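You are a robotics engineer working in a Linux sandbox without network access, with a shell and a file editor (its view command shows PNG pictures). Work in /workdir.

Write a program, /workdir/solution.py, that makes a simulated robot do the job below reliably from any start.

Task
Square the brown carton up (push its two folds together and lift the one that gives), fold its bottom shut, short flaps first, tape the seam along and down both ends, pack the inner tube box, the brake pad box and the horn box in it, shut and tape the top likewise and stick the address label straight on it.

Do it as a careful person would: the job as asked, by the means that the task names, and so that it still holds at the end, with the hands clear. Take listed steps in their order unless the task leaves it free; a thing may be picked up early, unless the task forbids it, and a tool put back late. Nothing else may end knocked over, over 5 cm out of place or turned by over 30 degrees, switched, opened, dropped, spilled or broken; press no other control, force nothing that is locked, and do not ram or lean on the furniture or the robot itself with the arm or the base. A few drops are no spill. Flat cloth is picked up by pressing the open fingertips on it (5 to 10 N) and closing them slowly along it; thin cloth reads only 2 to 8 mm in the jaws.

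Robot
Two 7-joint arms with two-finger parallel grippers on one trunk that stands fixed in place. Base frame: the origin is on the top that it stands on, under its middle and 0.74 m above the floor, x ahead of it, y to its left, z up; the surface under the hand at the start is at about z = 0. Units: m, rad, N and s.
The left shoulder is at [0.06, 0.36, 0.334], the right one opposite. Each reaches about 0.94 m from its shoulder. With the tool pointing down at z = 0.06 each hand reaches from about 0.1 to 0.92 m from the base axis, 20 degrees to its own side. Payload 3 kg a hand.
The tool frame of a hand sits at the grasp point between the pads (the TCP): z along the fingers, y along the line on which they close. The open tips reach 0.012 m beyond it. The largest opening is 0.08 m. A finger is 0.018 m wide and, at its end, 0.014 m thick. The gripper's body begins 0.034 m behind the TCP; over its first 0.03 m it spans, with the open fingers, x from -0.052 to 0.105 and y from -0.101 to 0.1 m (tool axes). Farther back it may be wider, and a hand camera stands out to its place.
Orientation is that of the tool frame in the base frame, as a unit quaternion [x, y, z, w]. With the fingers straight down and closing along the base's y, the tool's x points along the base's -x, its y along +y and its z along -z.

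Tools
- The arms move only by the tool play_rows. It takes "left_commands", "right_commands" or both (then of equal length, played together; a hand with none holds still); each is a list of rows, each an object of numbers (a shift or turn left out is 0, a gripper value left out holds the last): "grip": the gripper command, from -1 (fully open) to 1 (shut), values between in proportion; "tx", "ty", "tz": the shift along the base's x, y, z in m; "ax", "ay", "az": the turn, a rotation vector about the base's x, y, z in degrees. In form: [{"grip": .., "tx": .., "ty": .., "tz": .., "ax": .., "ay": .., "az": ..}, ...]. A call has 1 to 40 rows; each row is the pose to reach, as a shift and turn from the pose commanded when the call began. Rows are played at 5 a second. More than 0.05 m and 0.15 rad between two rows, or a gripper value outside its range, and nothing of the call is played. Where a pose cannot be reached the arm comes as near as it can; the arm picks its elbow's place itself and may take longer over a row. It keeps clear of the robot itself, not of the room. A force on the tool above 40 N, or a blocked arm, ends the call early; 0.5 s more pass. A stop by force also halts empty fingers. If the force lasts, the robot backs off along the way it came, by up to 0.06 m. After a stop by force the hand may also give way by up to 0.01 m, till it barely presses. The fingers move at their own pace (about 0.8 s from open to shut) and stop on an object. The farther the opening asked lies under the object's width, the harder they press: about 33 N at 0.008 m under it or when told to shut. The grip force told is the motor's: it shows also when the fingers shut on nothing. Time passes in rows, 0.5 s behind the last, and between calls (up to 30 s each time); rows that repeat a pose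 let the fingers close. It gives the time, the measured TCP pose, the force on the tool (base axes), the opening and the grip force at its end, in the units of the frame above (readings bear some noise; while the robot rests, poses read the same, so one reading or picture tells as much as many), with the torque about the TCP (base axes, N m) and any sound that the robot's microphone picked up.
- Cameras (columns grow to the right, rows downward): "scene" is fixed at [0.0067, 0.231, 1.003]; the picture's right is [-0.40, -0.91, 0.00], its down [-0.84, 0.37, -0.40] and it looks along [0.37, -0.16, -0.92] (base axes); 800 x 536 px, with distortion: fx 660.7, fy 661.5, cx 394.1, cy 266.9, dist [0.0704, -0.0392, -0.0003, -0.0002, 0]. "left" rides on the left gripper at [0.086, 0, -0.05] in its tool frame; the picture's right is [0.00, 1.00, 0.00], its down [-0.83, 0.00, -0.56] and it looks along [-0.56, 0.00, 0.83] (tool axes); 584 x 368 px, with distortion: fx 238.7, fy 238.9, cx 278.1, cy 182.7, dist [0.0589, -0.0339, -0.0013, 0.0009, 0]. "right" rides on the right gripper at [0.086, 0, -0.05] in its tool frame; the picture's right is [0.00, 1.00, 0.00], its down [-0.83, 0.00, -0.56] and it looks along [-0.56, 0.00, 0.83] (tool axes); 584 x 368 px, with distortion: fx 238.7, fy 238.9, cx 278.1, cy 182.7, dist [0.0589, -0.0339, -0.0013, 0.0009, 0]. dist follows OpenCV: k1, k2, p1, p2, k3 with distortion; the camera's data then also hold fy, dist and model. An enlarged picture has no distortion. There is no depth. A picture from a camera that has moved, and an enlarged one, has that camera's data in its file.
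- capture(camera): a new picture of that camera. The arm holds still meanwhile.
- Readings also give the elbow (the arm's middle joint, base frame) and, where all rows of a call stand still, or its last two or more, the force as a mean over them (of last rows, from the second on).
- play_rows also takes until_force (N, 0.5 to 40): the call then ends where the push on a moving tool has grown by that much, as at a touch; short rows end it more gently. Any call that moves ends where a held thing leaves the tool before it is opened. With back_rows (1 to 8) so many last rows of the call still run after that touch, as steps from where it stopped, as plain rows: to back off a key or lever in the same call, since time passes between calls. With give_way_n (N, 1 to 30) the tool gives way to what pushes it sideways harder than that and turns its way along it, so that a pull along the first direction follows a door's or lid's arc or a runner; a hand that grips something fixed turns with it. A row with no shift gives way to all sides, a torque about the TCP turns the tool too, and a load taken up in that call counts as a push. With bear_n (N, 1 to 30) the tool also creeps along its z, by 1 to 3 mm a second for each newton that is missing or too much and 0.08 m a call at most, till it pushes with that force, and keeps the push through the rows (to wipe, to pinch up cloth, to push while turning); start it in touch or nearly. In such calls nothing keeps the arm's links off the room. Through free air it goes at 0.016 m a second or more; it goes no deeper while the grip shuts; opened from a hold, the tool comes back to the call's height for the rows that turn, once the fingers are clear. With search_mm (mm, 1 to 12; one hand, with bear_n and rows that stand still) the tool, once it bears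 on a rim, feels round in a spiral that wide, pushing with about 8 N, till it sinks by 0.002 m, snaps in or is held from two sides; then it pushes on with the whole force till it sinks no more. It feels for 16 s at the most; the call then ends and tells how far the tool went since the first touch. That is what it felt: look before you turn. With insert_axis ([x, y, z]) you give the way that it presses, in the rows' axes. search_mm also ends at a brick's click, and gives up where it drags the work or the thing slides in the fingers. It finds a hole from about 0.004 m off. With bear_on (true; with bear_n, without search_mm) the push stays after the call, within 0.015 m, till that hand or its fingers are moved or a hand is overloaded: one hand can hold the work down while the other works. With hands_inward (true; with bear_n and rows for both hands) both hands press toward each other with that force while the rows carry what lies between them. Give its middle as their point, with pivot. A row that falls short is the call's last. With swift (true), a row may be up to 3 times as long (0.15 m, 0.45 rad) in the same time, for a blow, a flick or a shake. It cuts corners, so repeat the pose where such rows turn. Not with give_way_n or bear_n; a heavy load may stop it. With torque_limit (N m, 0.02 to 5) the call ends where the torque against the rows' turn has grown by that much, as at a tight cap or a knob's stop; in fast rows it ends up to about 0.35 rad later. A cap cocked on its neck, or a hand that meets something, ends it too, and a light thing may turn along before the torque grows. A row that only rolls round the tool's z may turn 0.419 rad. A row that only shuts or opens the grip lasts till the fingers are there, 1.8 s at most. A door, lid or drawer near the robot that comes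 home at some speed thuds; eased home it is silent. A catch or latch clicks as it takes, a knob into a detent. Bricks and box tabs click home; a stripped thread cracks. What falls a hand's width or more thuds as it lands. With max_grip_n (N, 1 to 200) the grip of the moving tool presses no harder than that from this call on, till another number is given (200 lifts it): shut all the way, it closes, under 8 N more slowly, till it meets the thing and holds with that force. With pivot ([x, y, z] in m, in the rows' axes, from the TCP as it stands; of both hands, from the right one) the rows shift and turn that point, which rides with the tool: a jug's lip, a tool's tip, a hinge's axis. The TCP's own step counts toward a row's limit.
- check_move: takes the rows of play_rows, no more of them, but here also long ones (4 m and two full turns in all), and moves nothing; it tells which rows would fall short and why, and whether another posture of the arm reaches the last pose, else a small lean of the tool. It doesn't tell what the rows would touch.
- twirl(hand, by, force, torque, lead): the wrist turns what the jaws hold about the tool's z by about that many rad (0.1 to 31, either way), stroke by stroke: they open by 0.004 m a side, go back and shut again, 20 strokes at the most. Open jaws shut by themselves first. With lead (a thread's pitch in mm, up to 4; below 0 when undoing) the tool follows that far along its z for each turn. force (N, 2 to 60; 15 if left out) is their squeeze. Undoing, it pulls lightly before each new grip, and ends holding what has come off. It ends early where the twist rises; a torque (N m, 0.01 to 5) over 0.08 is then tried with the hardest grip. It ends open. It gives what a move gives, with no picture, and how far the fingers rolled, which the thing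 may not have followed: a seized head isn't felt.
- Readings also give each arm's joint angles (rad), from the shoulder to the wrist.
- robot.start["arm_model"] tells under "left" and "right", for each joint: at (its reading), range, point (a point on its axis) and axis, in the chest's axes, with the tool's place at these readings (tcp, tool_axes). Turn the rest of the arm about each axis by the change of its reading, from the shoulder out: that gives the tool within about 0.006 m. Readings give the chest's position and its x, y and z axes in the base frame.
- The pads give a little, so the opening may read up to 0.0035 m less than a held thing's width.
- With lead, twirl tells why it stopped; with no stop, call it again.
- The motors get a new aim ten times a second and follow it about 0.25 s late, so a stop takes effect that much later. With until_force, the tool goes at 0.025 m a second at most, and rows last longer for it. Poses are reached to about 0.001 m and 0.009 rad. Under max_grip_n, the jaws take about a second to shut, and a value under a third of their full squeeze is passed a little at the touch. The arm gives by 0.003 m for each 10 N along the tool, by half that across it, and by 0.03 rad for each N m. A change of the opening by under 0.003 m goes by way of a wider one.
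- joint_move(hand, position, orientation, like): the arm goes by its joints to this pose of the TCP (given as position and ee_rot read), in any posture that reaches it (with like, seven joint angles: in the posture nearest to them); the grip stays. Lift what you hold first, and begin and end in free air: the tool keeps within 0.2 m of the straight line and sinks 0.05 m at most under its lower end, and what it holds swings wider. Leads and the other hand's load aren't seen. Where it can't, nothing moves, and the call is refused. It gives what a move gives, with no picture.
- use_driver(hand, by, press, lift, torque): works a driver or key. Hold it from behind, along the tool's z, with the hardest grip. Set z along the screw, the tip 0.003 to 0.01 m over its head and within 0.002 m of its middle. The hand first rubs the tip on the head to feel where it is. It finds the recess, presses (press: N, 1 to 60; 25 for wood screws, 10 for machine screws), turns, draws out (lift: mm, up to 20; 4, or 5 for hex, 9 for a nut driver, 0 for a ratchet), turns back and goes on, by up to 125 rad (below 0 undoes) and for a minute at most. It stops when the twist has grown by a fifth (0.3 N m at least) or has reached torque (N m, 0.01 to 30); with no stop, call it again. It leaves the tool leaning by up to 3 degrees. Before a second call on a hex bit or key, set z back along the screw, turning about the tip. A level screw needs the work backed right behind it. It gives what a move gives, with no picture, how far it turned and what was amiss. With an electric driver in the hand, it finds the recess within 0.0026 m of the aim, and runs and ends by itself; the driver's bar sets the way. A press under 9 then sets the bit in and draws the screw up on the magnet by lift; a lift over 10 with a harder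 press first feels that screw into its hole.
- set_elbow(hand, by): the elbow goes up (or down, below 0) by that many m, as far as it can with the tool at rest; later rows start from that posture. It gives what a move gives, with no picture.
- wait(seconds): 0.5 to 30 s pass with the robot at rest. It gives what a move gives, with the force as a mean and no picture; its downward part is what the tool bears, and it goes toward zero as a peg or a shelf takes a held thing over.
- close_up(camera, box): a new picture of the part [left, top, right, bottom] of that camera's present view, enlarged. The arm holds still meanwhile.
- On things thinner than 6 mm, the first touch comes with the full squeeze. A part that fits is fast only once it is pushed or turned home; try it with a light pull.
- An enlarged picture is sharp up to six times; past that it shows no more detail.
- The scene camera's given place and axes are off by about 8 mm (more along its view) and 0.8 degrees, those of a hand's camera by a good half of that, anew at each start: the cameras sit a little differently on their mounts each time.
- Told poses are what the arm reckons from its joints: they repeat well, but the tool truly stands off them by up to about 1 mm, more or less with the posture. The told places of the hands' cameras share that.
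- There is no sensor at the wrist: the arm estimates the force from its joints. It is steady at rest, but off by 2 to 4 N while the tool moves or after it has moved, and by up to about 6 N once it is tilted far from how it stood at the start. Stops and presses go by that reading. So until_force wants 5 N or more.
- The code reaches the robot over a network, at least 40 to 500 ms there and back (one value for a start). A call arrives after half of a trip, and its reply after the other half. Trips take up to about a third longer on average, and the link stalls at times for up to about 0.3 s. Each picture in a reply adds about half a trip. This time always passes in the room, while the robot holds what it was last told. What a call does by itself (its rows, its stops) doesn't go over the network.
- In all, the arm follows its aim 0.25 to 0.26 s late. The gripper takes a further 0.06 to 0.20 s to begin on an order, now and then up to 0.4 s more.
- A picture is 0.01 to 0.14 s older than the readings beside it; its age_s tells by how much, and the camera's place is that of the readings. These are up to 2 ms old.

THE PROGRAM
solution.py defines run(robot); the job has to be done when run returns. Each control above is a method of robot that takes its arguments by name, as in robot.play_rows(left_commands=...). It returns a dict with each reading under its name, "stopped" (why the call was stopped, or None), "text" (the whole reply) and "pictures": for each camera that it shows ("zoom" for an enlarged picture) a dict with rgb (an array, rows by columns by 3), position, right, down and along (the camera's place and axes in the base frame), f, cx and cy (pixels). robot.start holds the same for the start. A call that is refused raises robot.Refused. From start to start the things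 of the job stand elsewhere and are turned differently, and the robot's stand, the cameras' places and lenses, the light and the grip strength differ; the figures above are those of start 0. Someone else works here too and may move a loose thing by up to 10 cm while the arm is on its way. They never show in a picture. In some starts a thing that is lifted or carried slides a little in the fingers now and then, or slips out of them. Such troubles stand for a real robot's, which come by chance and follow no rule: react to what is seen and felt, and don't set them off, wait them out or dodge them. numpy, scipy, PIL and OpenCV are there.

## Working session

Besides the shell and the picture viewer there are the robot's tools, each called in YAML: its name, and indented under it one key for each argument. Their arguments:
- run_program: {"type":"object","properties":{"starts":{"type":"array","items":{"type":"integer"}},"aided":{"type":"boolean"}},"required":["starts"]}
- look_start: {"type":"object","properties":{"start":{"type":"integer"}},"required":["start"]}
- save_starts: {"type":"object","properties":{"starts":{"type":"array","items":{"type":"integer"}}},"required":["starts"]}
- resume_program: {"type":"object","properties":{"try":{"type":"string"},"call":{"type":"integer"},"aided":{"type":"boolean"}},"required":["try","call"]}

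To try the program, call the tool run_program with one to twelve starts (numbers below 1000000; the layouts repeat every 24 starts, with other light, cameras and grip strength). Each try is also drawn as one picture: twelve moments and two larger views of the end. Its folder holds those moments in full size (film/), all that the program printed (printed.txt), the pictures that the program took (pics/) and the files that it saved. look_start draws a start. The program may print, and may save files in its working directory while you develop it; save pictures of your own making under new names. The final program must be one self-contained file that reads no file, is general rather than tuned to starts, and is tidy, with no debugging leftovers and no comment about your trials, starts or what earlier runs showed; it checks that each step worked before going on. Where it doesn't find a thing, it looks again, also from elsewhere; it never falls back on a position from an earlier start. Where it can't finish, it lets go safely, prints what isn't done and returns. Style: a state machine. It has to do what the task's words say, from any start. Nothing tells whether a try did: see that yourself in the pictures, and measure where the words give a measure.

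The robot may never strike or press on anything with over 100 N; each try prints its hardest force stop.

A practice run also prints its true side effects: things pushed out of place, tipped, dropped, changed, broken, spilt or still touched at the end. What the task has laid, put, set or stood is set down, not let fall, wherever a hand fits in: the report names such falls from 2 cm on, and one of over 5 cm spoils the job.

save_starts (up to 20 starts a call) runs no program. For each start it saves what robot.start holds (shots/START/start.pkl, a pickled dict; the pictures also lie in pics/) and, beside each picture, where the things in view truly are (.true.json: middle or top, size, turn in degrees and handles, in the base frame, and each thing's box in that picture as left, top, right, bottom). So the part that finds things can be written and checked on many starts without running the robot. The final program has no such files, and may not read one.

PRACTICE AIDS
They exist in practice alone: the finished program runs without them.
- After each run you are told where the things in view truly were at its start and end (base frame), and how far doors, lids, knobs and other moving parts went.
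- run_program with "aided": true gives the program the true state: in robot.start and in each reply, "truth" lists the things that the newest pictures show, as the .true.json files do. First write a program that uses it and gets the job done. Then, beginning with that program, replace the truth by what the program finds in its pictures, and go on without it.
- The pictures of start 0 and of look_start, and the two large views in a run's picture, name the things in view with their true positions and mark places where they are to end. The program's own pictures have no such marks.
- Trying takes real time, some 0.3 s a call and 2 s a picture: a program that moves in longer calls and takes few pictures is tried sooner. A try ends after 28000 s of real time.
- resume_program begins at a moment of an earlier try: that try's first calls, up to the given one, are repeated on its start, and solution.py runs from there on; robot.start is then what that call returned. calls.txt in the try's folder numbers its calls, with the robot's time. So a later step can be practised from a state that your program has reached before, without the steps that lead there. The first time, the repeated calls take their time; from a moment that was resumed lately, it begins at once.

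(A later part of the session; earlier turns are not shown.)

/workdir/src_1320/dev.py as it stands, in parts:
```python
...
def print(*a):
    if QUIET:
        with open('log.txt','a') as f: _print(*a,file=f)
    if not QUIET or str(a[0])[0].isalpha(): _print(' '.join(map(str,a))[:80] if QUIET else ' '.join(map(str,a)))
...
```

run_program:
  starts: [180,181,182,183,184,185,186,187,188,189,190,191]

```text
start 180: the program ran to its end; ended at 1662 s after 725 calls; force stops 0; side effects: none; picture: runs/075_start180/film.png
truly, at the start (base frame, m): brown carton middle [0.371, 0.019, 0.002], turned -94.0 degrees; inner tube box middle [0.284, 0.276, 0.025], turned 4.0 degrees; brown carton inside top [0.327, 0.022, 0.084], turned -94.0 degrees; brake pad box middle [0.227, 0.378, 0.015], turned -121.0 degrees; horn box middle [0.392, 0.42, 0.023], turned -157.0 degrees; address label middle [0.499, 0.243, 0.075], turned -87.0 degrees; carton leaflet middle [0.634, -0.075, 0.133], turned -89.0 degrees; brown carton front top flap middle [0.462, 0.014, 0.002], turned to 0.0 degrees (shut 90.0, open 0.0); brown carton left top flap middle [0.461, 0.049, 0.008], turned to 0.0 degrees (shut 90.0, open 0.0); brown carton back top flap middle [0.452, -0.146, 0.011], turned to 0.0 degrees (shut 90.0, open 0.0); brown carton left wall middle [0.373, 0.054, 0.008], turned to 2.0 degrees (shut 90.0, open 0.0); brown carton back wall middle [0.361, -0.14, 0.011], turned to 178.0 degrees (shut 90.0, open 0.0); label feeder middle [0.525, 0.244, 0.038], turned -87.0 degrees; brown carton left bottom flap middle [0.286, 0.06, 0.008], turned to 0.0 degrees (shut 90.0, open 0.0); brown carton front bottom flap middle [0.28, 0.025, 0.002], turned to 0.0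 degrees (shut 90.0, open 0.0); brown carton back bottom flap middle [0.27, -0.134, 0.011], turned to 0.0 degrees (shut 90.0, open 0.0)
truly, at the end (base frame, m): brown carton middle [0.361, 0.0, 0.052], turned -92.0 degrees; address label middle [0.321, -0.006, 0.105], turned 178.0 degrees; red tape gun middle [0.328, -0.401, 0.029], turned 28.0 degrees
truly, parts that move: brown carton front top flap turns from 90 (shut) to 0 (open) degrees: 0 at the start, -103.3 to 90.3 on the way, 90.2 at the end; brown carton left top flap turns from 90 (shut) to 0 (open) degrees: 0 at the start, -115.2 to 113.3 on the way, 89.9 at the end; brown carton back top flap turns from 90 (shut) to 0 (open) degrees: 0 at the start, -104.4 to 90.3 on the way, 90.2 at the end; brown carton left wall turns from 90 (shut) to 0 (open) degrees: 2 at the start, 2 to 133.8 on the way, 87.7 at the end; brown carton back wall turns from 90 (shut) to 0 (open) degrees: 178 at the start, 46.2 to 178 on the way, 92.3 at the end; brown carton left bottom flap turns from 90 (shut) to 0 (open) degrees: 0 at the start, 0 to 123.7 on the way, 89.7 at the end; brown carton front bottom flap turns from 90 (shut) to 0 (open) degrees: 0 at the start, -103.3 to 90.3 on the way, 90 at the end; brown carton back bottom flap turns from 90 (shut) to 0 (open) degrees: 0 at the start, -102.5 to 90.3 on the way, 90 at the end
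make_room: the fingers missed the inner tube box

start 181: the program ran to its end; ended at 1569 s after 716 calls; force stops 0; side effects: none; picture: runs/075_start181/film.png
truly, at the start (base frame, m): brown carton middle [0.288, 0.052, 0.002], turned -99.0 degrees; inner tube box middle [0.258, 0.231, 0.025], turned -3.0 degrees; brown carton inside top [0.244, 0.059, 0.084], turned -99.0 degrees; brake pad box middle [0.284, 0.351, 0.015], turned -73.0 degrees; horn box middle [0.372, 0.224, 0.023], turned -179.0 degrees; address label middle [0.475, 0.26, 0.075], turned -75.0 degrees; carton leaflet middle [0.632, -0.068, 0.133], turned -90.0 degrees; label feeder middle [0.5, 0.267, 0.038], turned -75.0 degrees; brown carton left top flap middle [0.38, 0.072, 0.008], turned to 0.0 degrees (shut 90.0, open 0.0); brown carton front top flap middle [0.379, 0.037, 0.002], turned to 0.0 degrees (shut 90.0, open 0.0); brown carton back top flap middle [0.353, -0.121, 0.011], turned to 0.0 degrees (shut 90.0, open 0.0); brown carton left wall middle [0.294, 0.086, 0.008], turned to 2.0 degrees (shut 90.0, open 0.0); brown carton right top flap middle [0.344, -0.155, 0.005], turned to -0.0 degrees (shut 90.0, open 0.0)
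truly, at the end (base frame, m): brown carton middle [0.355, 0.007, 0.052], turned -89.0 degrees; address label middle [0.314, 0.001, 0.105], turned -179.0 degrees
truly, parts that move: brown carton left top flap turns from 90 (shut) to 0 (open) degrees: 0 at the start, -119.3 to 114.9 on the way, 89.9 at the end; brown carton front top flap turns from 90 (shut) to 0 (open) degrees: 0 at the start, -103.6 to 90.3 on the way, 90.2 at the end; brown carton back top flap turns from 90 (shut) to 0 (open) degrees: 0 at the start, -104.8 to 90.3 on the way, 90.2 at the end; brown carton left wall turns from 90 (shut) to 0 (open) degrees: 2 at the start, 2 to 133.9 on the way, 88.4 at the end; brown carton right top flap turns from 90 (shut) to 0 (open) degrees: -0 at the start, -115.6 to 113.5 on the way, 89.9 at the end; brown carton right wall turns from 90 (shut) to 0 (open) degrees: 2 at the start, 2 to 133.9 on the way, 88.4 at the end; brown carton back wall turns from 90 (shut) to 0 (open) degrees: 178 at the start, 46.1 to 178 on the way, 91.6 at the end; brown carton right bottom flap turns from 90 (shut) to 0 (open) degrees: -0 at the start, -0 to 122.8 on the way, 89.7 at the end

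start 182: the program ran to its end; ended at 1457 s after 696 calls; force stops 0; side effects: none; picture: runs/075_start182/film.png
truly, at the start (base frame, m): brown carton middle [0.301, 0.175, 0.002], turned -64.0 degrees; inner tube box middle [0.29, 0.394, 0.025], turned -109.0 degrees; brown carton inside top [0.261, 0.155, 0.084], turned -64.0 degrees; horn box middle [0.375, 0.531, 0.023], turned -36.0 degrees; address label middle [0.504, 0.353, 0.075], turned -89.0 degrees; carton leaflet middle [0.634, 0.029, 0.133], turned -91.0 degrees; brown carton back top flap middle [0.453, 0.072, 0.011], turned to 0.0 degrees (shut 90.0, open 0.0); label feeder middle [0.53, 0.353, 0.038], turned -89.0 degrees; brown carton back wall middle [0.371, 0.031, 0.011], turned to 178.0 degrees (shut 90.0, open 0.0); brown carton back bottom flap middle [0.29, -0.009, 0.011], turned to 0.0 degrees (shut 90.0, open 0.0); brown carton front top flap middle [0.383, 0.215, 0.002], turned to 0.0 degrees (shut 90.0, open 0.0); brown carton left top flap middle [0.364, 0.245, 0.008], turned to 0.0 degrees (shut 90.0, open 0.0); red tape gun middle [0.345, -0.263, 0.029], turned 15.0 degrees; brown carton left wall middle [0.285, 0.206, 0.008], turned to 2.0 degrees (shut 90.0, open 0.0); brown carton front bottom flap middle [0.219, 0.134, 0.002], turned to 0.0 degrees (shut 90.0, open 0.0); brown carton left bottom flap middle [0.207, 0.168, 0.008], turned to 0.0 degrees (shut 90.0, open 0.0)
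truly, at the end (base frame, m): brown carton middle [0.334, 0.005, 0.052], turned -90.0 degrees; address label middle [0.292, -0.005, 0.105], turned -180.0 degrees; label feeder middle [0.53, 0.353, 0.038], turned -89.0 degrees
truly, parts that move: brown carton back top flap turns from 90 (shut) to 0 (open) degrees: 0 at the start, -104.1 to 90.3 on the way, 90.1 at the end; brown carton back wall turns from 90 (shut) to 0 (open) degrees: 178 at the start, 45.8 to 178 on the way, 92.3 at the end; brown carton back bottom flap turns from 90 (shut) to 0 (open) degrees: 0 at the start, -102.6 to 90.3 on the way, 90 at the end; brown carton front top flap turns from 90 (shut) to 0 (open) degrees: 0 at the start, -103.3 to 90.3 on the way, 90.2 at the end; brown carton left top flap turns from 90 (shut) to 0 (open) degrees: 0 at the start, -116.7 to 114.1 on the way, 89.9 at the end; brown carton left wall turns from 90 (shut) to 0 (open) degrees: 2 at the start, 2 to 134.2 on the way, 87.7 at the end; brown carton front bottom flap turns from 90 (shut) to 0 (open) degrees: 0 at the start, -103.3 to 90.3 on the way, 90 at the end; brown carton left bottom flap turns from 90 (shut) to 0 (open) degrees: 0 at the start, 0 to 123.5 on the way, 89.7 at the end

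start 183: the program ran to its end; ended at 1619 s after 694 calls; force stops 0; side effects: none; picture: runs/075_start183/film.png
truly, at the start (base frame, m): brown carton middle [0.258, 0.088, 0.002], turned -107.0 degrees; inner tube box middle [0.245, 0.332, 0.025], turned -42.0 degrees; brown carton inside top [0.215, 0.101, 0.084], turned -107.0 degrees; brake pad box middle [0.288, 0.524, 0.015], turned 43.0 degrees; horn box middle [0.398, 0.324, 0.023], turned -157.0 degrees; address label middle [0.508, 0.294, 0.075], turned -98.0 degrees; label feeder middle [0.533, 0.29, 0.038], turned -98.0 degrees; carton leaflet middle [0.624, -0.065, 0.133], turned -93.0 degrees; brown carton left top flap middle [0.352, 0.095, 0.008], turned to 0.0 degrees (shut 90.0, open 0.0); brown carton front top flap middle [0.345, 0.061, 0.002], turned to 0.0 degrees (shut 90.0, open 0.0); brown carton left wall middle [0.268, 0.121, 0.008], turned to 2.0 degrees (shut 90.0, open 0.0); brown carton left bottom flap middle [0.185, 0.147, 0.008], turned to 0.0 degrees (shut 90.0, open 0.0); brown carton back top flap middle [0.297, -0.092, 0.011], turned to 0.0 degrees (shut 90.0, open 0.0)
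truly, at the end (base frame, m): brown carton middle [0.358, 0.003, 0.052], turned -91.0 degrees; address label middle [0.317, -0.008, 0.105], turned 179.0 degrees
truly, parts that move: brown carton left top flap turns from 90 (shut) to 0 (open) degrees: 0 at the start, -117 to 115.5 on the way, 89.9 at the end; brown carton front top flap turns from 90 (shut) to 0 (open) degrees: 0 at the start, -103.2 to 90.3 on the way, 90.2 at the end; brown carton left wall turns from 90 (shut) to 0 (open) degrees: 2 at the start, 2 to 134.1 on the way, 87.8 at the end; brown carton left bottom flap turns from 90 (shut) to 0 (open) degrees: 0 at the start, 0 to 123.8 on the way, 89.7 at the end; brown carton back top flap turns from 90 (shut) to 0 (open) degrees: 0 at the start, -104.5 to 90.3 on the way, 90.2 at the end; brown carton back wall turns from 90 (shut) to 0 (open) degrees: 178 at the start, 45.9 to 178 on the way, 92.2 at the end; brown carton back bottom flap turns from 90 (shut) to 0 (open) degrees: 0 at the start, -103.2 to 90.3 on the way, 90 at the end; brown carton front bottom flap turns from 90 (shut) to 0 (open) degrees: 0 at the start, -103 to 90.3 on the way, 90 at the end

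start 184: the program ran to its end; ended at 1502 s after 707 calls; force stops 0; side effects: none; picture: runs/075_start184/film.png
truly, at the start (base frame, m): brown carton middle [0.369, 0.028, 0.002], turned -95.0 degrees; inner tube box middle [0.281, 0.234, 0.025], turned -55.0 degrees; brown carton inside top [0.325, 0.032, 0.084], turned -95.0 degrees; brake pad box middle [0.275, 0.364, 0.015], turned 159.0 degrees; horn box middle [0.418, 0.419, 0.023], turned 179.0 degrees; address label middle [0.469, 0.235, 0.075], turned -88.0 degrees; carton leaflet middle [0.626, -0.063, 0.133], turned -86.0 degrees; label feeder middle [0.495, 0.236, 0.038], turned -88.0 degrees; brown carton left top flap middle [0.459, 0.055, 0.008], turned to 0.0 degrees (shut 90.0, open 0.0); brown carton front top flap middle [0.46, 0.019, 0.002], turned to 0.0 degrees (shut 90.0, open 0.0); brown carton back top flap middle [0.446, -0.14, 0.011], turned to 0.0 degrees (shut 90.0, open 0.0); brown carton left wall middle [0.372, 0.063, 0.008], turned to 2.0 degrees (shut 90.0, open 0.0); brown carton back wall middle [0.355, -0.132, 0.011], turned to 178.0 degrees (shut 90.0, open 0.0); brown carton right top flap middle [0.439, -0.175, 0.005], turned to -0.0 degrees (shut 90.0, open 0.0); brown carton right wall middle [0.351, -0.167, 0.005], turned to 2.0 degrees (shut 90.0, open 0.0); brown carton left bottom flap middle [0.285, 0.07, 0.008], turned to 0.0 degrees (shut 90.0, open 0.0)
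truly, at the end (base frame, m): brown carton middle [0.333, 0.004, 0.052], turned -90.0 degrees; address label middle [0.292, -0.005, 0.105], turned -180.0 degrees
truly, parts that move: brown carton left top flap turns from 90 (shut) to 0 (open) degrees: 0 at the start, -114 to 112.2 on the way, 89.9 at the end; brown carton front top flap turns from 90 (shut) to 0 (open) degrees: 0 at the start, -102.8 to 90.3 on the way, 90.2 at the end; brown carton back top flap turns from 90 (shut) to 0 (open) degrees: 0 at the start, -105.1 to 90.3 on the way, 90.2 at the end; brown carton left wall turns from 90 (shut) to 0 (open) degrees: 2 at the start, 2 to 134.3 on the way, 88.1 at the end; brown carton back wall turns from 90 (shut) to 0 (open) degrees: 178 at the start, 45.7 to 178 on the way, 91.9 at the end; brown carton right top flap turns from 90 (shut) to 0 (open) degrees: -0 at the start, -121.4 to 117.2 on the way, 89.9 at the end; brown carton right wall turns from 90 (shut) to 0 (open) degrees: 2 at the start, 2 to 134.3 on the way, 88.1 at the end; brown carton left bottom flap turns from 90 (shut) to 0 (open) degrees: 0 at the start, 0 to 123.3 on the way, 89.7 at the end

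start 185: the program ran to its end; ended at 1615 s after 668 calls; force stops 0; side effects: none; picture: runs/075_start185/film.png
truly, at the start (base frame, m): brown carton middle [0.285, 0.199, 0.002], turned -68.0 degrees; inner tube box middle [0.247, 0.641, 0.025], turned -137.0 degrees; brown carton inside top [0.244, 0.182, 0.084], turned -68.0 degrees; brake pad box middle [0.459, 0.622, 0.015], turned -22.0 degrees; horn box middle [0.297, 0.434, 0.023], turned 50.0 degrees; address label middle [0.425, 0.451, 0.075], turned -105.0 degrees; carton leaflet middle [0.629, 0.132, 0.133], turned -88.0 degrees; label feeder middle [0.45, 0.445, 0.038], turned -105.0 degrees; brown carton back top flap middle [0.431, 0.086, 0.011], turned to 0.0 degrees (shut 90.0, open 0.0); brown carton back wall middle [0.346, 0.051, 0.011], turned to 178.0 degrees (shut 90.0, open 0.0); red tape gun middle [0.337, -0.175, 0.029], turned -19.0 degrees; brown carton front top flap middle [0.37, 0.234, 0.002], turned to 0.0 degrees (shut 90.0, open 0.0); brown carton back bottom flap middle [0.262, 0.016, 0.011], turned to 0.0 degrees (shut 90.0, open 0.0); brown carton left top flap middle [0.353, 0.265, 0.008], turned to 0.0 degrees (shut 90.0, open 0.0); brown carton left wall middle [0.272, 0.231, 0.008], turned to 2.0 degrees (shut 90.0, open 0.0); brown carton front bottom flap middle [0.201, 0.164, 0.002], turned to 0.0 degrees (shut 90.0, open 0.0)
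truly, at the end (base frame, m): brown carton middle [0.333, 0.004, 0.052], turned -90.0 degrees; address label middle [0.294, 0.004, 0.105], turned -179.0 degrees; label feeder middle [0.45, 0.445, 0.038], turned -105.0 degrees
truly, parts that move: brown carton back top flap turns from 90 (shut) to 0 (open) degrees: 0 at the start, -104.3 to 90.3 on the way, 90.2 at the end; brown carton back wall turns from 90 (shut) to 0 (open) degrees: 178 at the start, 46 to 178 on the way, 91.7 at the end; brown carton front top flap turns from 90 (shut) to 0 (open) degrees: 0 at the start, -103.6 to 90.3 on the way, 90.2 at the end; brown carton back bottom flap turns from 90 (shut) to 0 (open) degrees: 0 at the start, -102.8 to 90.3 on the way, 90 at the end; brown carton left top flap turns from 90 (shut) to 0 (open) degrees: 0 at the start, -115 to 113.9 on the way, 89.9 at the end; brown carton left wall turns from 90 (shut) to 0 (open) degrees: 2 at the start, 2 to 134 on the way, 88.3 at the end; brown carton front bottom flap turns from 90 (shut) to 0 (open) degrees: 0 at the start, -103.3 to 90.3 on the way, 90 at the end; brown carton right wall turns from 90 (shut) to 0 (open) degrees: 2 at the start, 2 to 89 on the way, 88.3 at the end

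start 186: the program ran to its end; ended at 1607 s after 761 calls; force stops 0; side effects: none; picture: runs/075_start186/film.png
truly, at the start (base frame, m): brown carton middle [0.35, 0.221, 0.002], turned -104.0 degrees; inner tube box middle [0.276, 0.479, 0.025], turned 73.0 degrees; brown carton inside top [0.307, 0.231, 0.084], turned -104.0 degrees; brake pad box middle [0.246, 0.62, 0.015], turned 160.0 degrees; horn box middle [0.371, 0.595, 0.023], turned -92.0 degrees; address label middle [0.476, 0.461, 0.075], turned -96.0 degrees; carton leaflet middle [0.623, 0.045, 0.133], turned -92.0 degrees; brown carton back top flap middle [0.401, 0.044, 0.011], turned to 0.0 degrees (shut 90.0, open 0.0); brown carton front top flap middle [0.439, 0.199, 0.002], turned to 0.0 degrees (shut 90.0, open 0.0); brown carton left top flap middle [0.443, 0.234, 0.008], turned to 0.0 degrees (shut 90.0, open 0.0); label feeder middle [0.502, 0.458, 0.038], turned -96.0 degrees; brown carton back wall middle [0.312, 0.065, 0.011], turned to 178.0 degrees (shut 90.0, open 0.0); brown carton left wall middle [0.359, 0.255, 0.008], turned to 2.0 degrees (shut 90.0, open 0.0); brown carton back bottom flap middle [0.223, 0.087, 0.011], turned to 0.0 degrees (shut 90.0, open 0.0); brown carton left bottom flap middle [0.274, 0.276, 0.008], turned to 0.0 degrees (shut 90.0, open 0.0); red tape gun middle [0.318, -0.178, 0.029], turned -15.0 degrees
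truly, at the end (base frame, m): brown carton middle [0.37, 0.086, 0.052], turned -90.0 degrees; address label middle [0.329, 0.078, 0.105], turned 180.0 degrees; label feeder middle [0.502, 0.458, 0.038], turned -96.0 degrees
truly, parts that move: brown carton back top flap turns from 90 (shut) to 0 (open) degrees: 0 at the start, -104.4 to 90.3 on the way, 90.1 at the end; brown carton front top flap turns from 90 (shut) to 0 (open) degrees: 0 at the start, -103.6 to 90.3 on the way, 90.2 at the end; brown carton left top flap turns from 90 (shut) to 0 (open) degrees: 0 at the start, -115 to 113.6 on the way, 89.9 at the end; brown carton back wall turns from 90 (shut) to 0 (open) degrees: 178 at the start, 45.8 to 178 on the way, 92.2 at the end; brown carton left wall turns from 90 (shut) to 0 (open) degrees: 2 at the start, 2 to 134.2 on the way, 87.8 at the end; brown carton back bottom flap turns from 90 (shut) to 0 (open) degrees: 0 at the start, -102.7 to 90.3 on the way, 90 at the end; brown carton left bottom flap turns from 90 (shut) to 0 (open) degrees: 0 at the start, 0 to 123.2 on the way, 89.7 at the end; brown carton right top flap turns from 90 (shut) to 0 (open) degrees: -0 at the start, -119.5 to 116 on the way, 89.9 at the end
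pack: the carton seems to have moved

start 187: the program ran to its end; ended at 1634 s after 710 calls; force stops 1, the hardest at 40 N; side effects: none; picture: runs/075_start187/film.png
truly, at the start (base frame, m): brown carton middle [0.25, 0.022, 0.002], turned -85.0 degrees; inner tube box middle [0.34, 0.233, 0.025], turned -155.0 degrees; brown carton inside top [0.205, 0.018, 0.084], turned -85.0 degrees; brake pad box middle [0.163, 0.218, 0.015], turned -19.0 degrees; horn box middle [0.324, 0.349, 0.023], turned 38.0 degrees; address label middle [0.492, 0.23, 0.075], turned -75.0 degrees; carton leaflet middle [0.618, -0.082, 0.133], turned -92.0 degrees; label feeder middle [0.517, 0.237, 0.038], turned -75.0 degrees; brown carton front top flap middle [0.34, 0.031, 0.002], turned to 0.0 degrees (shut 90.0, open 0.0); brown carton left top flap middle [0.333, 0.066, 0.008], turned to 0.0 degrees (shut 90.0, open 0.0); brown carton back top flap middle [0.355, -0.128, 0.011], turned to 0.0 degrees (shut 90.0, open 0.0); brown carton left wall middle [0.246, 0.057, 0.008], turned to 2.0 degrees (shut 90.0, open 0.0)
truly, at the end (base frame, m): brown carton middle [0.361, 0.008, 0.052], turned -90.0 degrees; address label middle [0.319, 0.009, 0.105], turned -180.0 degrees; red tape gun middle [0.406, -0.382, 0.029], turned 0.0 degrees
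truly, parts that move: brown carton front top flap turns from 90 (shut) to 0 (open) degrees: 0 at the start, -102.9 to 90.3 on the way, 90.2 at the end; brown carton left top flap turns from 90 (shut) to 0 (open) degrees: 0 at the start, -117.6 to 115.1 on the way, 89.9 at the end; brown carton back top flap turns from 90 (shut) to 0 (open) degrees: 0 at the start, -105.1 to 90.3 on the way, 90.2 at the end; brown carton left wall turns from 90 (shut) to 0 (open) degrees: 2 at the start, 2 to 134.3 on the way, 87.8 at the end; brown carton back wall turns from 90 (shut) to 0 (open) degrees: 178 at the start, 45.7 to 178 on the way, 92.2 at the end; brown carton back bottom flap turns from 90 (shut) to 0 (open) degrees: 0 at the start, -103.3 to 90.3 on the way, 90 at the end; brown carton front bottom flap turns from 90 (shut) to 0 (open) degrees: 0 at the start, -102.1 to 90.3 on the way, 90 at the end; brown carton left bottom flap turns from 90 (shut) to 0 (open) degrees: 0 at the start, 0 to 124 on the way, 89.7 at the end
make_room: stopped in row 3 (right hand): the force on the tool passed its limit at 40 N (the readings are from after the stop); the commanded pose is now the measured one

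start 188: the program ran to its end; ended at 2026 s after 888 calls; force stops 0; side effects: none; picture: runs/075_start188/film.png
truly, at the start (base frame, m): inner tube box middle [0.232, 0.418, 0.025], turned -167.0 degrees; brown carton inside top [0.198, 0.206, 0.084], turned -64.0 degrees; brake pad box middle [0.292, 0.529, 0.015], turned 178.0 degrees; horn box middle [0.337, 0.623, 0.023], turned 80.0 degrees; address label middle [0.434, 0.455, 0.075], turned -103.0 degrees; carton leaflet middle [0.596, 0.135, 0.133], turned -98.0 degrees; label feeder middle [0.459, 0.449, 0.038], turned -103.0 degrees; brown carton right top flap middle [0.403, 0.09, 0.005], turned to -0.0 degrees (shut 90.0, open 0.0); brown carton back top flap middle [0.391, 0.123, 0.011], turned to 0.0 degrees (shut 90.0, open 0.0); brown carton left top flap middle [0.3, 0.296, 0.008], turned to 0.0 degrees (shut 90.0, open 0.0); brown carton back wall middle [0.309, 0.082, 0.011], turned to 178.0 degrees (shut 90.0, open 0.0); brown carton front top flap middle [0.319, 0.266, 0.002], turned to 0.0 degrees (shut 90.0, open 0.0); brown carton left wall middle [0.222, 0.257, 0.008], turned to 2.0 degrees (shut 90.0, open 0.0); brown carton back bottom flap middle [0.227, 0.042, 0.011], turned to 0.0 degrees (shut 90.0, open 0.0); red tape gun middle [0.221, -0.188, 0.029], turned -4.0 degrees
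truly, at the end (base frame, m): brown carton middle [0.371, 0.07, 0.052], turned -90.0 degrees; address label middle [0.33, 0.062, 0.105], turned 180.0 degrees; label feeder middle [0.459, 0.449, 0.038], turned -103.0 degrees
truly, parts that move: brown carton right top flap turns from 90 (shut) to 0 (open) degrees: -0 at the start, -122.1 to 116.1 on the way, 89.9 at the end; brown carton back top flap turns from 90 (shut) to 0 (open) degrees: 0 at the start, -105.4 to 90.3 on the way, 90.2 at the end; brown carton left top flap turns from 90 (shut) to 0 (open) degrees: 0 at the start, -113.5 to 113.5 on the way, 89.9 at the end; brown carton back wall turns from 90 (shut) to 0 (open) degrees: 178 at the start, 45.8 to 178 on the way, 92.1 at the end; brown carton front top flap turns from 90 (shut) to 0 (open) degrees: 0 at the start, -103.1 to 90.3 on the way, 90.2 at the end; brown carton left wall turns from 90 (shut) to 0 (open) degrees: 2 at the start, 2 to 134.2 on the way, 87.9 at the end; brown carton back bottom flap turns from 90 (shut) to 0 (open) degrees: 0 at the start, -102.2 to 90.3 on the way, 90 at the end; brown carton right wall turns from 90 (shut) to 0 (open) degrees: 2 at the start, 2 to 89.1 on the way, 87.9 at the end
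make_room: stopped in row 7 (left hand): the held thing left the tool; the commanded pose is now the measured one
pack: the horn box seems to have moved

start 189: the program ran to its end; ended at 1663 s after 731 calls; force stops 0; side effects: none; picture: runs/075_start189/film.png
truly, at the start (base frame, m): brown carton middle [0.276, 0.071, 0.002], turned -79.0 degrees; inner tube box middle [0.312, 0.42, 0.025], turned -114.0 degrees; brown carton inside top [0.232, 0.062, 0.084], turned -79.0 degrees; horn box middle [0.287, 0.26, 0.023], turned 36.0 degrees; address label middle [0.487, 0.271, 0.075], turned -123.0 degrees; red tape gun middle [0.335, -0.399, 0.029], turned 14.0 degrees; carton leaflet middle [0.625, -0.071, 0.133], turned -89.0 degrees; label feeder middle [0.508, 0.257, 0.038], turned -123.0 degrees; brown carton right top flap middle [0.399, -0.104, 0.005], turned to -0.0 degrees (shut 90.0, open 0.0); brown carton back top flap middle [0.396, -0.069, 0.011], turned to 0.0 degrees (shut 90.0, open 0.0); brown carton right wall middle [0.313, -0.121, 0.005], turned to 2.0 degrees (shut 90.0, open 0.0); brown carton back wall middle [0.307, -0.086, 0.011], turned to 178.0 degrees (shut 90.0, open 0.0); brown carton left top flap middle [0.355, 0.122, 0.008], turned to 0.0 degrees (shut 90.0, open 0.0)
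truly, at the end (base frame, m): brown carton middle [0.358, 0.004, 0.052], turned -90.0 degrees; address label middle [0.317, -0.003, 0.105], turned 179.0 degrees; red tape gun middle [0.336, -0.4, 0.029], turned 13.0 degrees
truly, parts that move: brown carton right top flap turns from 90 (shut) to 0 (open) degrees: -0 at the start, -116.9 to 115 on the way, 89.9 at the end; brown carton back top flap turns from 90 (shut) to 0 (open) degrees: 0 at the start, -104.6 to 90.3 on the way, 90.2 at the end; brown carton right wall turns from 90 (shut) to 0 (open) degrees: 2 at the start, 2 to 133.9 on the way, 88.1 at the end; brown carton back wall turns from 90 (shut) to 0 (open) degrees: 178 at the start, 46.1 to 178 on the way, 91.9 at the end; brown carton left top flap turns from 90 (shut) to 0 (open) degrees: 0 at the start, -116.8 to 114.4 on the way, 89.9 at the end; brown carton right bottom flap turns from 90 (shut) to 0 (open) degrees: -0 at the start, -0 to 122.5 on the way, 89.7 at the end; brown carton back bottom flap turns from 90 (shut) to 0 (open) degrees: 0 at the start, -103 to 90.3 on the way, 90 at the end; brown carton front top flap turns from 90 (shut) to 0 (open) degrees: 0 at the start, -103.3 to 90.3 on the way, 90.2 at the end
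make_room: the fingers did not get round the horn box

start 190: the program ran to its end; ended at 1520 s after 699 calls; force stops 0; side effects: none; picture: runs/075_start190/film.png
truly, at the start (base frame, m): inner tube box middle [0.179, 0.248, 0.025], turned 149.0 degrees; brown carton inside top [0.175, 0.053, 0.084], turned -85.0 degrees; brake pad box middle [0.304, 0.375, 0.015], turned 116.0 degrees; horn box middle [0.348, 0.226, 0.023], turned 169.0 degrees; address label middle [0.499, 0.255, 0.075], turned -103.0 degrees; red tape gun middle [0.334, -0.393, 0.029], turned -23.0 degrees; carton leaflet middle [0.641, -0.062, 0.133], turned -90.0 degrees; label feeder middle [0.524, 0.249, 0.038], turned -103.0 degrees; brown carton back top flap middle [0.325, -0.093, 0.011], turned to 0.0 degrees (shut 90.0, open 0.0)
truly, at the end (base frame, m): brown carton middle [0.358, -0.001, 0.052], turned -90.0 degrees; address label middle [0.316, -0.009, 0.105], turned -180.0 degrees; red tape gun middle [0.335, -0.393, 0.029], turned -24.0 degrees
truly, parts that move: brown carton back top flap turns from 90 (shut) to 0 (open) degrees: 0 at the start, -104.2 to 90.3 on the way, 90.2 at the end; brown carton right top flap turns from 90 (shut) to 0 (open) degrees: -0 at the start, -121.5 to 116.2 on the way, 89.9 at the end; brown carton right wall turns from 90 (shut) to 0 (open) degrees: 2 at the start, 2 to 89.3 on the way, 87.9 at the end; brown carton back wall turns from 90 (shut) to 0 (open) degrees: 178 at the start, 45.8 to 178 on the way, 92.1 at the end; brown carton right bottom flap turns from 90 (shut) to 0 (open) degrees: -0 at the start, -0 to 122.9 on the way, 89.7 at the end; brown carton back bottom flap turns from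 90 (shut) to 0 (open) degrees: 0 at the start, -102.8 to 90.3 on the way, 90 at the end; brown carton front top flap turns from 90 (shut) to 0 (open) degrees: 0 at the start, -103.1 to 90.3 on the way, 90.2 at the end; brown carton left top flap turns from 90 (shut) to 0 (open) degrees: 0 at the start, -114 to 114.3 on the way, 89.9 at the end

start 191: the program ran to its end; ended at 1722 s after 792 calls; force stops 0; side effects: none; picture: runs/075_start191/film.png
truly, at the start (base frame, m): inner tube box middle [0.432, 0.603, 0.025], turned -115.0 degrees; brown carton inside top [0.196, 0.199, 0.084], turned -79.0 degrees; horn box middle [0.372, 0.449, 0.023], turned -98.0 degrees; address label middle [0.482, 0.434, 0.075], turned -89.0 degrees; carton leaflet middle [0.601, 0.129, 0.133], turned -92.0 degrees; label feeder middle [0.508, 0.435, 0.038], turned -89.0 degrees; brown carton back top flap middle [0.361, 0.069, 0.011], turned to 0.0 degrees (shut 90.0, open 0.0); brown carton left top flap middle [0.319, 0.26, 0.008], turned to 0.0 degrees (shut 90.0, open 0.0); brown carton front top flap middle [0.33, 0.226, 0.002], turned to 0.0 degrees (shut 90.0, open 0.0); brown carton back wall middle [0.271, 0.051, 0.011], turned to 178.0 degrees (shut 90.0, open 0.0); brown carton left wall middle [0.233, 0.243, 0.008], turned to 2.0 degrees (shut 90.0, open 0.0)
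truly, at the end (base frame, m): brown carton middle [0.371, 0.089, 0.052], turned -90.0 degrees; address label middle [0.33, 0.088, 0.105], turned -179.0 degrees; label feeder middle [0.508, 0.435, 0.038], turned -89.0 degrees
truly, parts that move: brown carton back top flap turns from 90 (shut) to 0 (open) degrees: 0 at the start, -104.4 to 90.3 on the way, 90.2 at the end; brown carton left top flap turns from 90 (shut) to 0 (open) degrees: 0 at the start, -114.5 to 113.7 on the way, 89.9 at the end; brown carton front top flap turns from 90 (shut) to 0 (open) degrees: 0 at the start, -102.9 to 90.3 on the way, 90.2 at the end; brown carton back wall turns from 90 (shut) to 0 (open) degrees: 178 at the start, 46.1 to 178 on the way, 92.4 at the end; brown carton left wall turns from 90 (shut) to 0 (open) degrees: 2 at the start, 2 to 133.9 on the way, 87.6 at the end; brown carton right top flap turns from 90 (shut) to 0 (open) degrees: -0 at the start, -119.7 to 115.4 on the way, 89.9 at the end; brown carton right wall turns from 90 (shut) to 0 (open) degrees: 2 at the start, 2 to 88.4 on the way, 87.6 at the end; brown carton right bottom flap turns from 90 (shut) to 0 (open) degrees: -0 at the start, -0 to 121.9 on the way, 89.7 at the end
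```

```bash
cd /workdir && for s in 180 181 182 183 184 185 186 187 188 189 190 191; do echo "== $s"; cat runs/075_start$s/printed.txt; done; ls runs/075_start180 runs/075_start180/film; python3 -c "
from PIL import Image
im=Image.open('runs/075_start180/film.png');print(im.size)"
```

```text
== 180
make_room: the fingers missed the inner tube box
== 181
== 182
== 183
== 184
== 185
== 186
pack: the carton seems to have moved
== 187
make_room: stopped in row 3 (right hand): the force on the tool passed its limit at 40 N (the readings are from after the stop); the commanded pose is now the measured one
== 188
make_room: stopped in row 7 (left hand): the held thing left the tool; the commanded pose is now the measured one
pack: the horn box seems to have moved
== 189
make_room: the fingers did not get round the horn box
== 190
== 191
runs/075_start180:
calls.txt
film
film.png
pics
printed.txt
solution.py

runs/075_start180/film:
00_0s.png
01_36s.png
02_95s.png
03_170s.png
04_280s.png
05_397s.png
06_552s.png
07_758s.png
08_993s.png
09_1225s.png
10_1437s.png
11_1662s.png
(1280, 1000)
```

View /workdir/runs/075_start188/film.png

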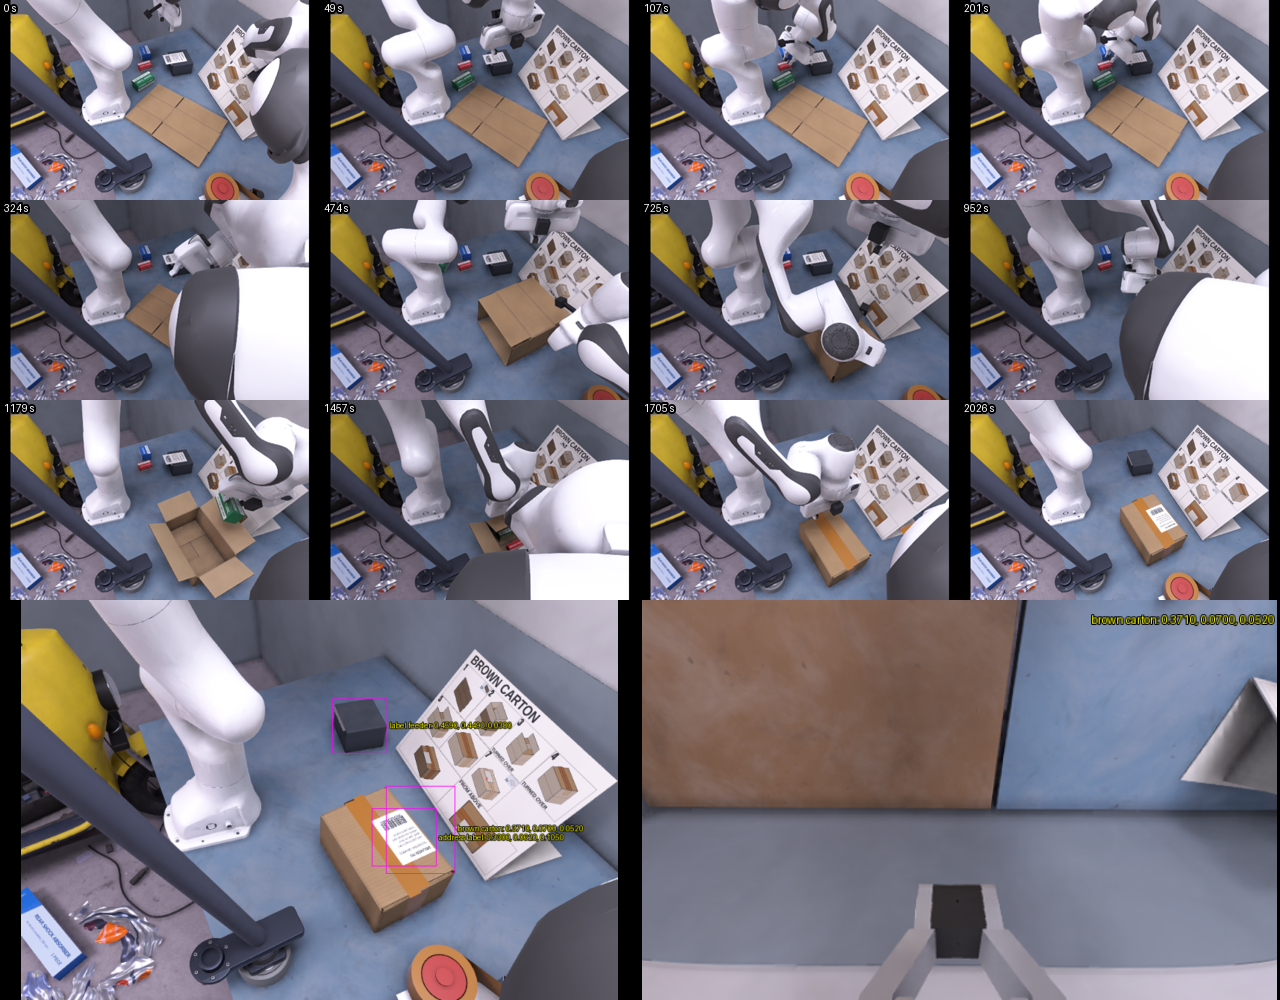

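```bash
cd /workdir && python3 -c "
from PIL import Image, ImageDraw
W,H=500,420
m=Image.new('RGB',(W*4,H*3))
for i,s in enumerate(range(180,192)):
    im=Image.open(f'runs/075_start{s}/film.png').crop((140,620,620,1000)).resize((W,H-24))
    m.paste(im,((i%4)*W,(i//4)*H+24)); ImageDraw.Draw(m).text(((i%4)*W+5,(i//4)*H+5),str(s),fill=(255,255,0))
m.save('tmp/end075.png')
import glob
m=Image.new('RGB',(W*4,335*3))
for i,s in enumerate(range(180,192)):
    f=sorted(glob.glob(f'runs/075_start{s}/film/*.png'))[-1]
    im=Image.open(f); 
    m.paste(im.resize((W,335)),((i%4)*W,(i//4)*335)); ImageDraw.Draw(m).text(((i%4)*W+5,(i//4)*335+5),str(s),fill=(255,255,0))
m.save('tmp/end075b.png'); print(im.size)
"; ls runs/075_start180/pics | wc -l; ls runs/075_start180/pics | tail -12
```

```text
(640, 400)
244
755_left.json
755_left.png
761_right.json
761_right.png
767_left.json
767_left.png
774_right.json
774_right.png
777_right.json
777_right.png
780_right.json
780_right.png
```

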